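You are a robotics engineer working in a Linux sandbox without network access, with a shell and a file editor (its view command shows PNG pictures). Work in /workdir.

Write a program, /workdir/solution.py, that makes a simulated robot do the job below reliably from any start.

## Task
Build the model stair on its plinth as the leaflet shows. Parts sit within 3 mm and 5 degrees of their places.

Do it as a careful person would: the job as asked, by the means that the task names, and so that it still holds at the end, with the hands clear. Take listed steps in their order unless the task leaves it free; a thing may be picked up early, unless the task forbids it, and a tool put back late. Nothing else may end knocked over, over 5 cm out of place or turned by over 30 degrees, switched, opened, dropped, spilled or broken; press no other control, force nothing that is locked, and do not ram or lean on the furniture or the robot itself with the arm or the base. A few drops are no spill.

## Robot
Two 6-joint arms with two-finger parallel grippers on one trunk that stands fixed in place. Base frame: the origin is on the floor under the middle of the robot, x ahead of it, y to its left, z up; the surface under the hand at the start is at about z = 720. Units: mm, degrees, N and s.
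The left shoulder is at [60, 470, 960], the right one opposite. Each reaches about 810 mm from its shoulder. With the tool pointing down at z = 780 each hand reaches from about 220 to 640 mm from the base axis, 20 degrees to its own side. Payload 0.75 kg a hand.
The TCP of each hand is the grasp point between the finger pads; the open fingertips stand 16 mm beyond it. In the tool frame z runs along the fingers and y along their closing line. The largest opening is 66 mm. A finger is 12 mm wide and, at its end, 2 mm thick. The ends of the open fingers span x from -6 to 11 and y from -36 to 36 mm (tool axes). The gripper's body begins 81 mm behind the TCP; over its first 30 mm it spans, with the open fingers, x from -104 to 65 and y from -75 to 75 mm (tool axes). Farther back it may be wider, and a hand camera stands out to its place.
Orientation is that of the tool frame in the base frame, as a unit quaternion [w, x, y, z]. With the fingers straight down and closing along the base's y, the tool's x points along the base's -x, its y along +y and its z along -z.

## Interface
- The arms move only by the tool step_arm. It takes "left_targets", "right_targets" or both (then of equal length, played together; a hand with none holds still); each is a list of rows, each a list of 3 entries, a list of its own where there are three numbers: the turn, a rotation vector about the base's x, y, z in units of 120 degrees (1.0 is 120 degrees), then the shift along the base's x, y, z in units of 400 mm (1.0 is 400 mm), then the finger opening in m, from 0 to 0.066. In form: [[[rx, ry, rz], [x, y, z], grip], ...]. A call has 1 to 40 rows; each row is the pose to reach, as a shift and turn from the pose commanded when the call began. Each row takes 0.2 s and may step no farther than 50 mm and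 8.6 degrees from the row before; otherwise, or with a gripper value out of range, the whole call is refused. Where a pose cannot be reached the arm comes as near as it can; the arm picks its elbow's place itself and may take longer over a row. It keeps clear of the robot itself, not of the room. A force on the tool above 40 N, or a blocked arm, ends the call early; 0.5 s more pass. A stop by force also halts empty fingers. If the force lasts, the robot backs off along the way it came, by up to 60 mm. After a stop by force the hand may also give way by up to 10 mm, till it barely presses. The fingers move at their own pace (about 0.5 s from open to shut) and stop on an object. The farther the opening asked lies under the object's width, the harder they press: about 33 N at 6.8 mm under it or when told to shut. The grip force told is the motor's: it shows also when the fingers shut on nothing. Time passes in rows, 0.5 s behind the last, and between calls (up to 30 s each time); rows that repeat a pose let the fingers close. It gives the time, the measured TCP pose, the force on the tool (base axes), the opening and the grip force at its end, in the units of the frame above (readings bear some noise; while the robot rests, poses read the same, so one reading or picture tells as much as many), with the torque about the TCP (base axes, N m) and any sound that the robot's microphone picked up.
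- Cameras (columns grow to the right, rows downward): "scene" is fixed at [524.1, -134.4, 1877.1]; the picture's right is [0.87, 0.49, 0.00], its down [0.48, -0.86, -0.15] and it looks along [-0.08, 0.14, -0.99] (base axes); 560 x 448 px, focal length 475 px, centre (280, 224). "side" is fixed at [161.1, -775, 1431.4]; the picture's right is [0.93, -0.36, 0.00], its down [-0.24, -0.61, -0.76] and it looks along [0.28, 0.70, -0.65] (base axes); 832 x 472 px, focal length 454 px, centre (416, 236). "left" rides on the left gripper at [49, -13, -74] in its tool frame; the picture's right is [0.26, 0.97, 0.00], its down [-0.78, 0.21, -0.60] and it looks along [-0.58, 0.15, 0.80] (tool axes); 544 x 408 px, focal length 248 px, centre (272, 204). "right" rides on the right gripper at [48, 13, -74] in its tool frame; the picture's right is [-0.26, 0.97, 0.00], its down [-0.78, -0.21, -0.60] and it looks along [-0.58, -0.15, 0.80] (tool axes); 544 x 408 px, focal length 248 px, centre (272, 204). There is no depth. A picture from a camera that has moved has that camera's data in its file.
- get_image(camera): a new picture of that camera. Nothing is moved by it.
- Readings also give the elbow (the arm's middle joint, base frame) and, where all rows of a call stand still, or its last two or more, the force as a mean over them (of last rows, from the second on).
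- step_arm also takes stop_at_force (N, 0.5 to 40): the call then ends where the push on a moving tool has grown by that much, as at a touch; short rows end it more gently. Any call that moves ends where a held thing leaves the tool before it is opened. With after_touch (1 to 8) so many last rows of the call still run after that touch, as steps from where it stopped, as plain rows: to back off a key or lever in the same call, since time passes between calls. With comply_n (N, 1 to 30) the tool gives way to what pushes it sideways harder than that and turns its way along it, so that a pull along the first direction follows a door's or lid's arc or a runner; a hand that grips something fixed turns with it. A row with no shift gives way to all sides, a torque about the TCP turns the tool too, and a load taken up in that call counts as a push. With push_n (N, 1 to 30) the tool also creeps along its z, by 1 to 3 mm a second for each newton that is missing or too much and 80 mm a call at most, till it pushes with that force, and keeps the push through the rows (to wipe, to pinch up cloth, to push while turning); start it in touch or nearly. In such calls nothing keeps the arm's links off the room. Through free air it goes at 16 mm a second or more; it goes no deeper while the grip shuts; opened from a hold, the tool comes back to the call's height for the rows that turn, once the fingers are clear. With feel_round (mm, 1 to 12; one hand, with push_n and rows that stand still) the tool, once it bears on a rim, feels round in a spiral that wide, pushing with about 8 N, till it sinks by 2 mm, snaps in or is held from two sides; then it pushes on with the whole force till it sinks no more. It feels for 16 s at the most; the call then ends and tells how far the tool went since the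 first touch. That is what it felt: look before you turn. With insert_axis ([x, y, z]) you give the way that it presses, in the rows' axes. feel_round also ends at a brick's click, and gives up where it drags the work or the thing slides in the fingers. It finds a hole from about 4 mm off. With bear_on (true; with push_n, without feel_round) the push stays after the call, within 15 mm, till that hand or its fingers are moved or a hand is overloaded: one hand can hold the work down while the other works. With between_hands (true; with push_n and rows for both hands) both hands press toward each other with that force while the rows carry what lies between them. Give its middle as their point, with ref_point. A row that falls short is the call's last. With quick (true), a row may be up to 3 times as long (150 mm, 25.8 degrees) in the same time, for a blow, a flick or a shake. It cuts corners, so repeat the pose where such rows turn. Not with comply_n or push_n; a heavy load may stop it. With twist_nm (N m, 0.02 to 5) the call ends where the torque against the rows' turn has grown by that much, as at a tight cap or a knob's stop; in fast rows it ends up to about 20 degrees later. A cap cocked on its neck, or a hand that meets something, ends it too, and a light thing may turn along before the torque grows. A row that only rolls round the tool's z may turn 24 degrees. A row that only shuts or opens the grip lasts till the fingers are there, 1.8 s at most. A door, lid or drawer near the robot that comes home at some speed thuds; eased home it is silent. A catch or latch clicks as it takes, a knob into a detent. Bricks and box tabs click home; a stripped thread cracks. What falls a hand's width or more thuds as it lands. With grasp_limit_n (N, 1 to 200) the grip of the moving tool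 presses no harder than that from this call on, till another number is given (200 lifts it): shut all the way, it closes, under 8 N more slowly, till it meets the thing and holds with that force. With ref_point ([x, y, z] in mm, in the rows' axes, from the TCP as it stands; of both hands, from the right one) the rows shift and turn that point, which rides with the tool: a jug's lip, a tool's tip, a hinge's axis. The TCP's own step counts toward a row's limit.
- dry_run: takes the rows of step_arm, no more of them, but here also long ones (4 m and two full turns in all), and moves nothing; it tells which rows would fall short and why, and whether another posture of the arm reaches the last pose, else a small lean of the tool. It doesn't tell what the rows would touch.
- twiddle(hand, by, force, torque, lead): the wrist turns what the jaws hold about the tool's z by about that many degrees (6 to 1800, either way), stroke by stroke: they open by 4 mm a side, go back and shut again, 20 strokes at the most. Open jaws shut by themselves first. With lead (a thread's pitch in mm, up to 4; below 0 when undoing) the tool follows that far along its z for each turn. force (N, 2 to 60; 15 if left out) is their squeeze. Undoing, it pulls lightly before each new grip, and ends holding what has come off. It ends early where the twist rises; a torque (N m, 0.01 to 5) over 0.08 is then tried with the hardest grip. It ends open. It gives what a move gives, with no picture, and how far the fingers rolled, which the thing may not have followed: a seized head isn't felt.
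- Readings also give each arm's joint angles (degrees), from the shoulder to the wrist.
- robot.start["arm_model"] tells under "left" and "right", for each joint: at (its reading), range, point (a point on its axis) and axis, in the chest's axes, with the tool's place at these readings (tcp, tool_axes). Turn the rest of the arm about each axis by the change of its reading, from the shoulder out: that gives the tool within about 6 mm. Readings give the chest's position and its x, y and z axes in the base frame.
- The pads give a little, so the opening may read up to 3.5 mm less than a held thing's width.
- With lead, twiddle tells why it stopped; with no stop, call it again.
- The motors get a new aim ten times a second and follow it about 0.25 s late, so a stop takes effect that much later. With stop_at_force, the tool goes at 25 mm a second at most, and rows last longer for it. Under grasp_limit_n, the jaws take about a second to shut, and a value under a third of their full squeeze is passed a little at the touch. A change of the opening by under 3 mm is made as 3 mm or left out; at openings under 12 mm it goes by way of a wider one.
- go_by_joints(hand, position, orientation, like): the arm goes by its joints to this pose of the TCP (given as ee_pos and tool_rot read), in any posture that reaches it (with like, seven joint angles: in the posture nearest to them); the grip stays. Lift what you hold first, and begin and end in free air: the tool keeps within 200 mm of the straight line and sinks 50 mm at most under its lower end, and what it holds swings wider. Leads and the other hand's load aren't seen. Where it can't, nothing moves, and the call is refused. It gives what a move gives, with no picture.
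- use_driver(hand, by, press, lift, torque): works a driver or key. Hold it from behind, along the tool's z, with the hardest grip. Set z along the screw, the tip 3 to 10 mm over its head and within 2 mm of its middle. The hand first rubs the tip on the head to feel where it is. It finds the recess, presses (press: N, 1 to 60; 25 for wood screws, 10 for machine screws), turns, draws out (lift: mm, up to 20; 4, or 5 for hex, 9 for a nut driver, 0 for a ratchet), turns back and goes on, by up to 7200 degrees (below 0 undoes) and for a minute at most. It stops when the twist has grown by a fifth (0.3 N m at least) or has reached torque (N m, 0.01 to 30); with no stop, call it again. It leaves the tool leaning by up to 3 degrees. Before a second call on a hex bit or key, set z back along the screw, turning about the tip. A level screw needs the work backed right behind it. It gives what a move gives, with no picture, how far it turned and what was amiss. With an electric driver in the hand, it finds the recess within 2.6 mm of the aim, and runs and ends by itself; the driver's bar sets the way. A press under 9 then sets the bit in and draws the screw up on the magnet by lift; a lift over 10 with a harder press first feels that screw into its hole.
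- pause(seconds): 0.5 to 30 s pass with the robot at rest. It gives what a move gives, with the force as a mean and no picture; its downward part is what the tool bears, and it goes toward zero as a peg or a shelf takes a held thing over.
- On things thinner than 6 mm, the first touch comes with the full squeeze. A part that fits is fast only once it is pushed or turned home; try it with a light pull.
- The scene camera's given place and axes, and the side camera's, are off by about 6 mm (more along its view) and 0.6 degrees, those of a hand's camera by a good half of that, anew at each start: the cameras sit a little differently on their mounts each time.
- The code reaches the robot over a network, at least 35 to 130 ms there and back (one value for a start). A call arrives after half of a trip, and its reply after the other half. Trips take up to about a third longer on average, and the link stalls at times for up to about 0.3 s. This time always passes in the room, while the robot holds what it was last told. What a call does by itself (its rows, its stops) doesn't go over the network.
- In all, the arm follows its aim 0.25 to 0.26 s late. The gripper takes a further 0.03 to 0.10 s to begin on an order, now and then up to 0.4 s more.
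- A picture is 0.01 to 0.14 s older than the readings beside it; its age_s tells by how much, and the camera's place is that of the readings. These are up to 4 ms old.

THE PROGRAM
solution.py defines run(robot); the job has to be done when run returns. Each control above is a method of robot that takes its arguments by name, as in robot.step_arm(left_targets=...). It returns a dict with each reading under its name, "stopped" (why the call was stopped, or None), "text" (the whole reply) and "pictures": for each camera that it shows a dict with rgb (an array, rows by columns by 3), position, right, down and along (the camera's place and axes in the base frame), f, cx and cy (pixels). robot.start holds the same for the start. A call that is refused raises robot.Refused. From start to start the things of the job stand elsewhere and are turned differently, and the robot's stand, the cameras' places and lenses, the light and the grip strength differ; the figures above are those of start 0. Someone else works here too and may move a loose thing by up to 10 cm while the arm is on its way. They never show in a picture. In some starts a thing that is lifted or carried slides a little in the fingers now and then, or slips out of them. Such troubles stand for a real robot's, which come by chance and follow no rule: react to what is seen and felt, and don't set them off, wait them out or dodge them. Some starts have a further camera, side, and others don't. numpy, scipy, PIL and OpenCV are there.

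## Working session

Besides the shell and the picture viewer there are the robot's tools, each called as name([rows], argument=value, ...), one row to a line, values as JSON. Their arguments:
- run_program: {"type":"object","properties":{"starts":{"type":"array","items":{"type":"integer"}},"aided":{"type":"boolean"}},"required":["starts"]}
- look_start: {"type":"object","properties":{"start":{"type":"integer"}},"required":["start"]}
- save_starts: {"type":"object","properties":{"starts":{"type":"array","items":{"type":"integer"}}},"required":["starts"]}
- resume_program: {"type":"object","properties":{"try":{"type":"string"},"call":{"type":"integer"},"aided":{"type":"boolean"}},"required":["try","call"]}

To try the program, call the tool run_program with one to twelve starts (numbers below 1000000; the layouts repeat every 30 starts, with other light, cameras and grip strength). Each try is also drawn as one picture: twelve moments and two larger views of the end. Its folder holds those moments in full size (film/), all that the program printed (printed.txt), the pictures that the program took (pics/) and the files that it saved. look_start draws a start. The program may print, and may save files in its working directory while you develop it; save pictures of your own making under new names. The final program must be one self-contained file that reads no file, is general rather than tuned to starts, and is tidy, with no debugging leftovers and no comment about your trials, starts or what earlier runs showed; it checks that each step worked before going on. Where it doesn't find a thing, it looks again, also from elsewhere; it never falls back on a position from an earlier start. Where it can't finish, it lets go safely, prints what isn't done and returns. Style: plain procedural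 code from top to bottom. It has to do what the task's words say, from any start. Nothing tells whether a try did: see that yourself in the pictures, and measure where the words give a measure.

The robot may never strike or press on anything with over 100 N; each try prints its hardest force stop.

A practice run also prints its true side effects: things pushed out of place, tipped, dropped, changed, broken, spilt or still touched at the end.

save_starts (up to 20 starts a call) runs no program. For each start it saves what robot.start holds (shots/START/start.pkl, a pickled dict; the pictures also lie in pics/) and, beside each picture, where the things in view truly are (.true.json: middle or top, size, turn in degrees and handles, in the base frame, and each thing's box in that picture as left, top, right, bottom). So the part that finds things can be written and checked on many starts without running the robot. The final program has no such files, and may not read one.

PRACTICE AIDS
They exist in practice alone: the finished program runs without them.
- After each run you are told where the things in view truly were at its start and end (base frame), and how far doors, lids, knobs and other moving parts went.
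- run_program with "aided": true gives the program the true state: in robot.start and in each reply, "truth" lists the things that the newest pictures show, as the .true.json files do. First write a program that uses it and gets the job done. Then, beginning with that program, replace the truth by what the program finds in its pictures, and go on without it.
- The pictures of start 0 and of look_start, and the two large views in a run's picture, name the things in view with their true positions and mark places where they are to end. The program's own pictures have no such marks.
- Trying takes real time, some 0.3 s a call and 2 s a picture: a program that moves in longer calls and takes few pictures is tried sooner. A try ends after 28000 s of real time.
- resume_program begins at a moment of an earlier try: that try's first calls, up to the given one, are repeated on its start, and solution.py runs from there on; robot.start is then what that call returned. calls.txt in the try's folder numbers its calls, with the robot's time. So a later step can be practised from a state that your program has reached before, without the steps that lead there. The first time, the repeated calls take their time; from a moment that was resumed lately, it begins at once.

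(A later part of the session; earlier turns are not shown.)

View /workdir/tmp/stops63.png

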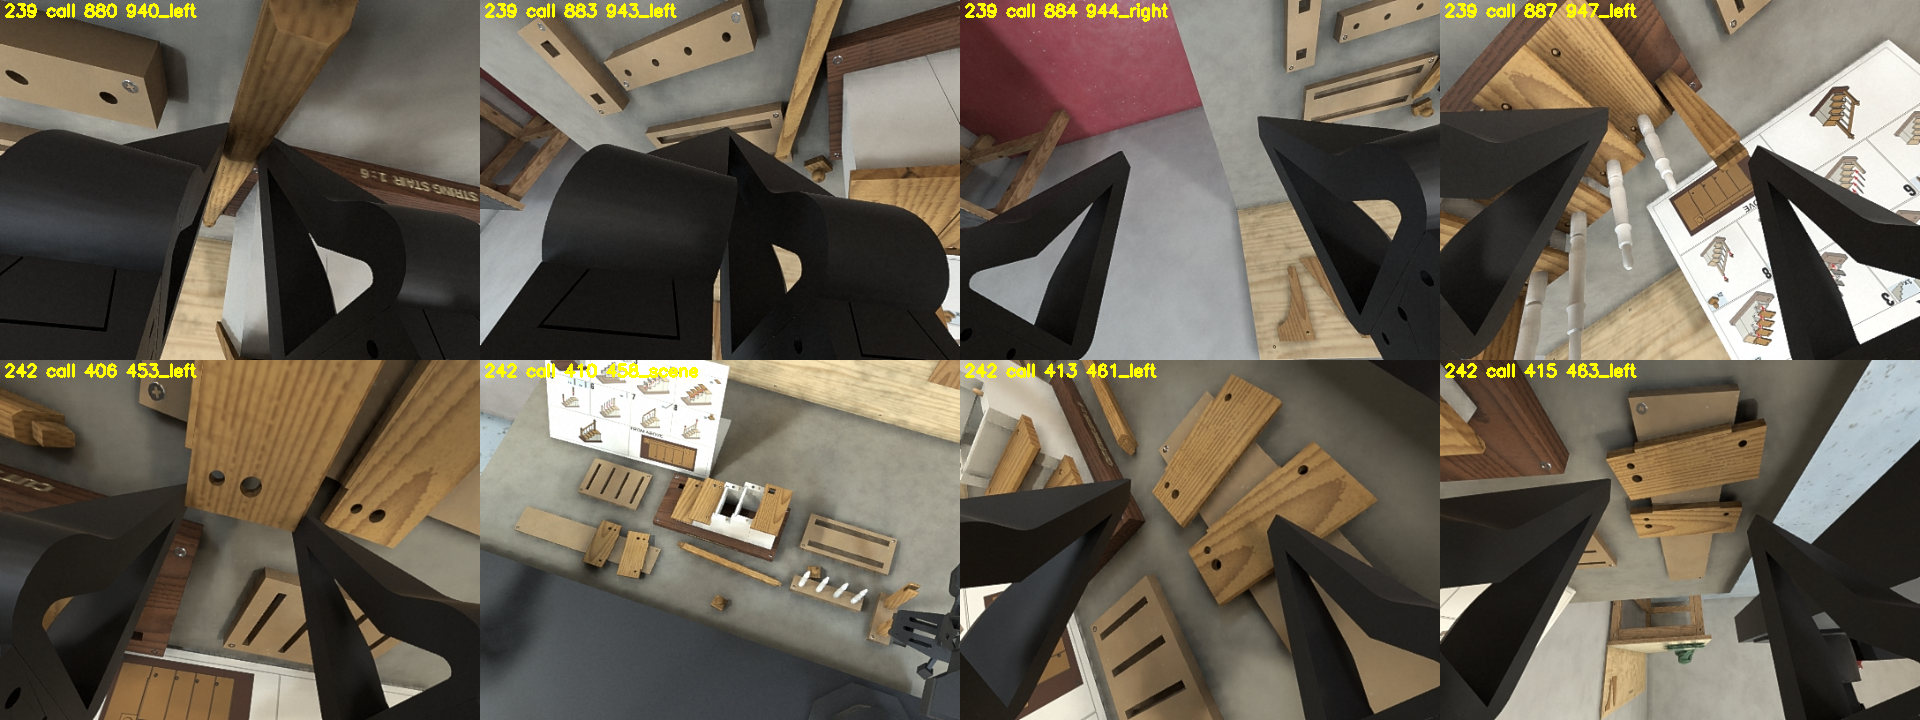

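View /workdir/tmp/a.png

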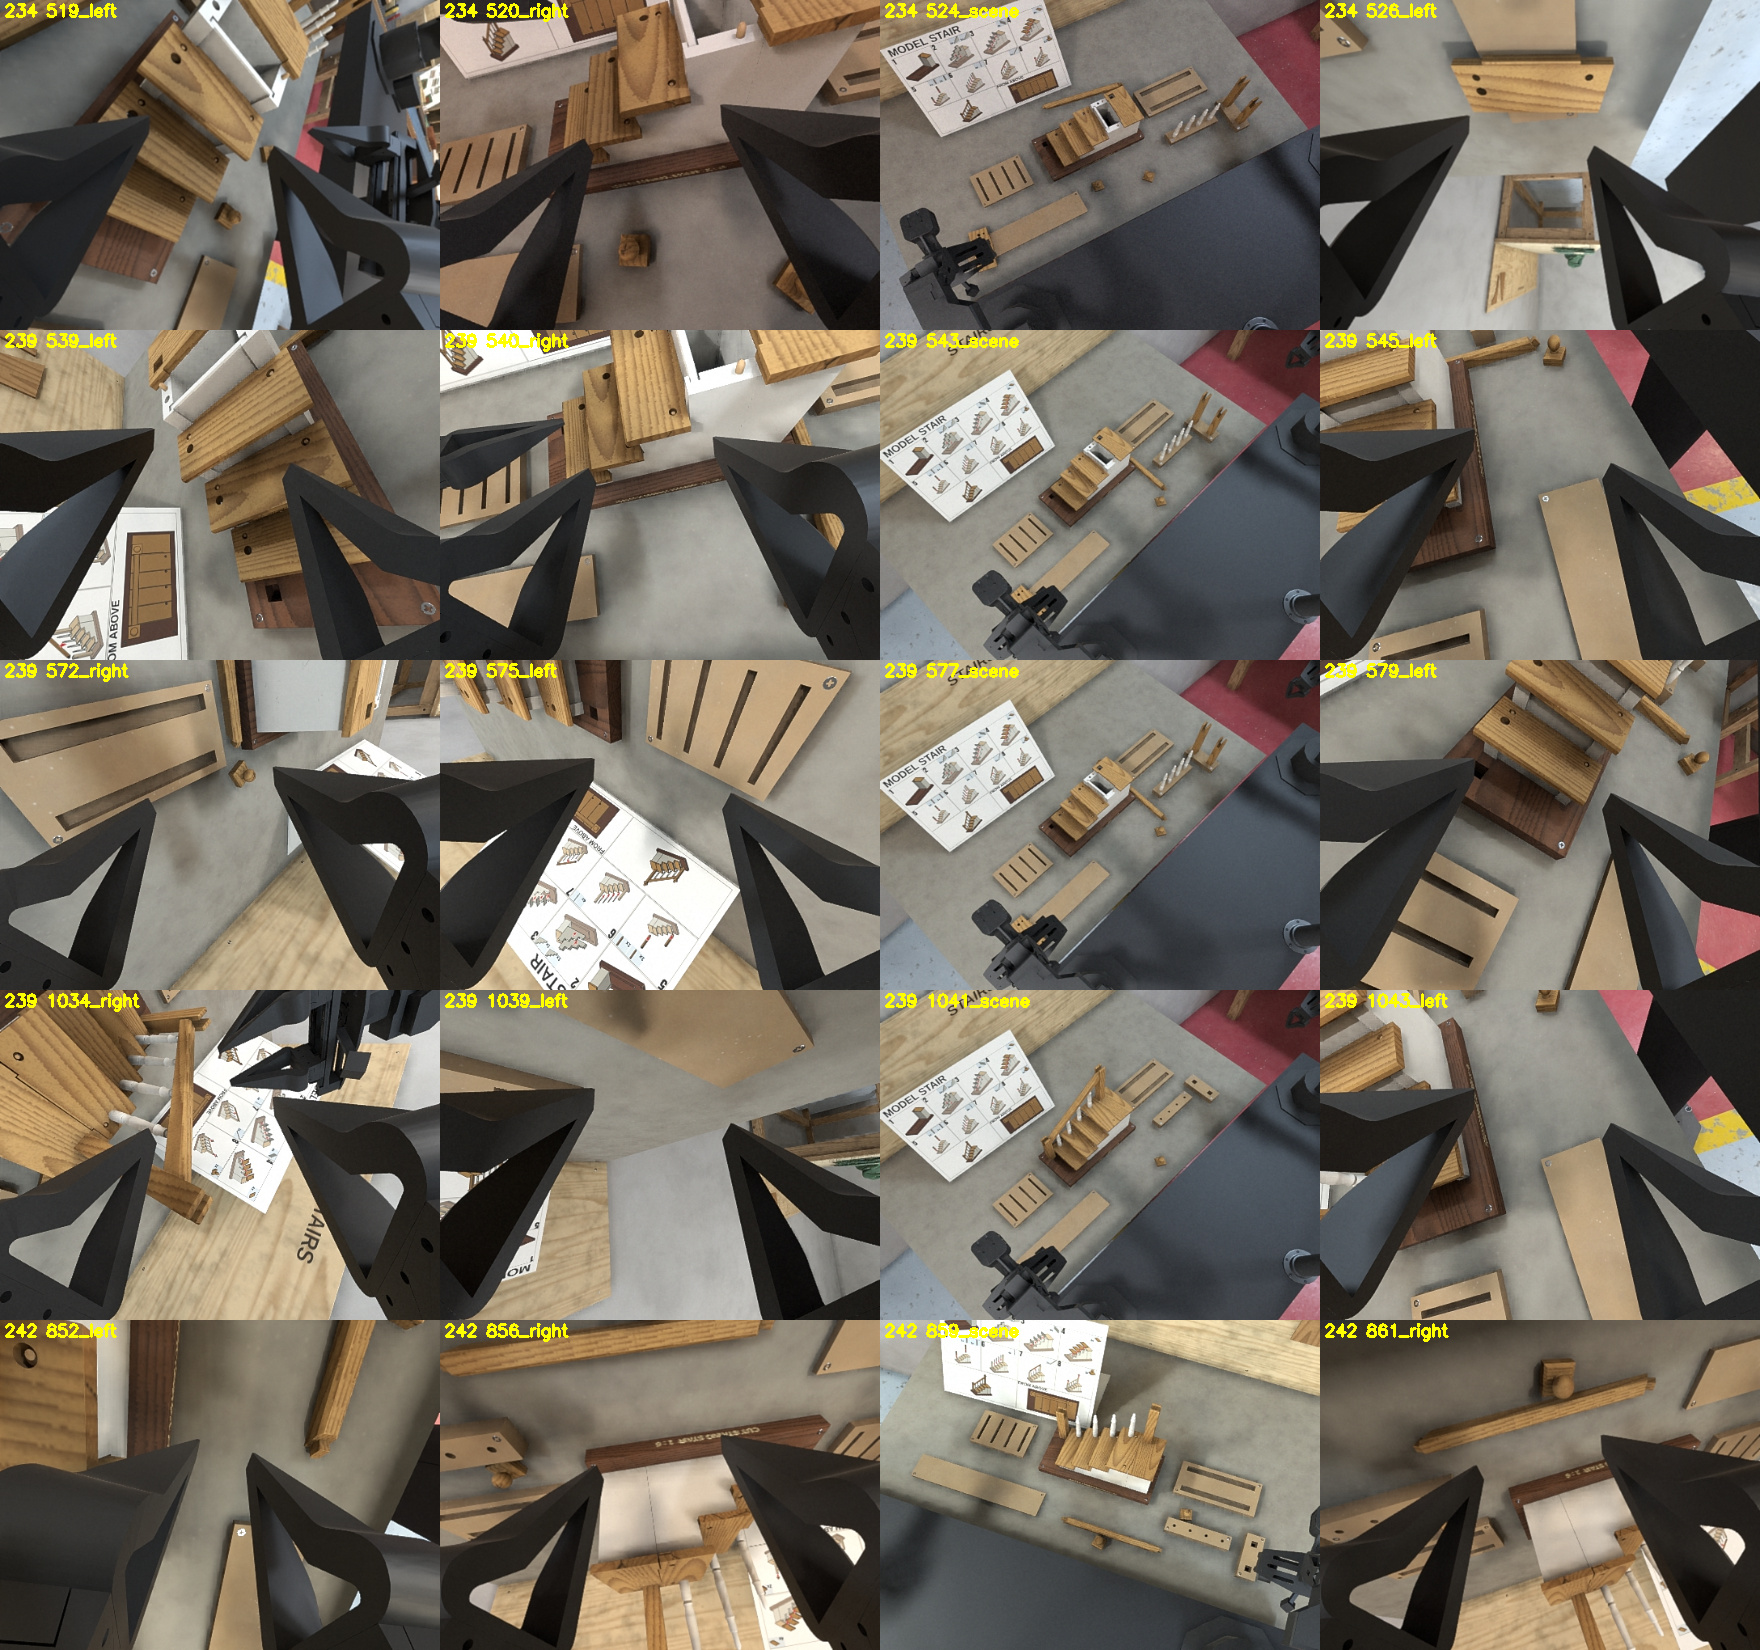

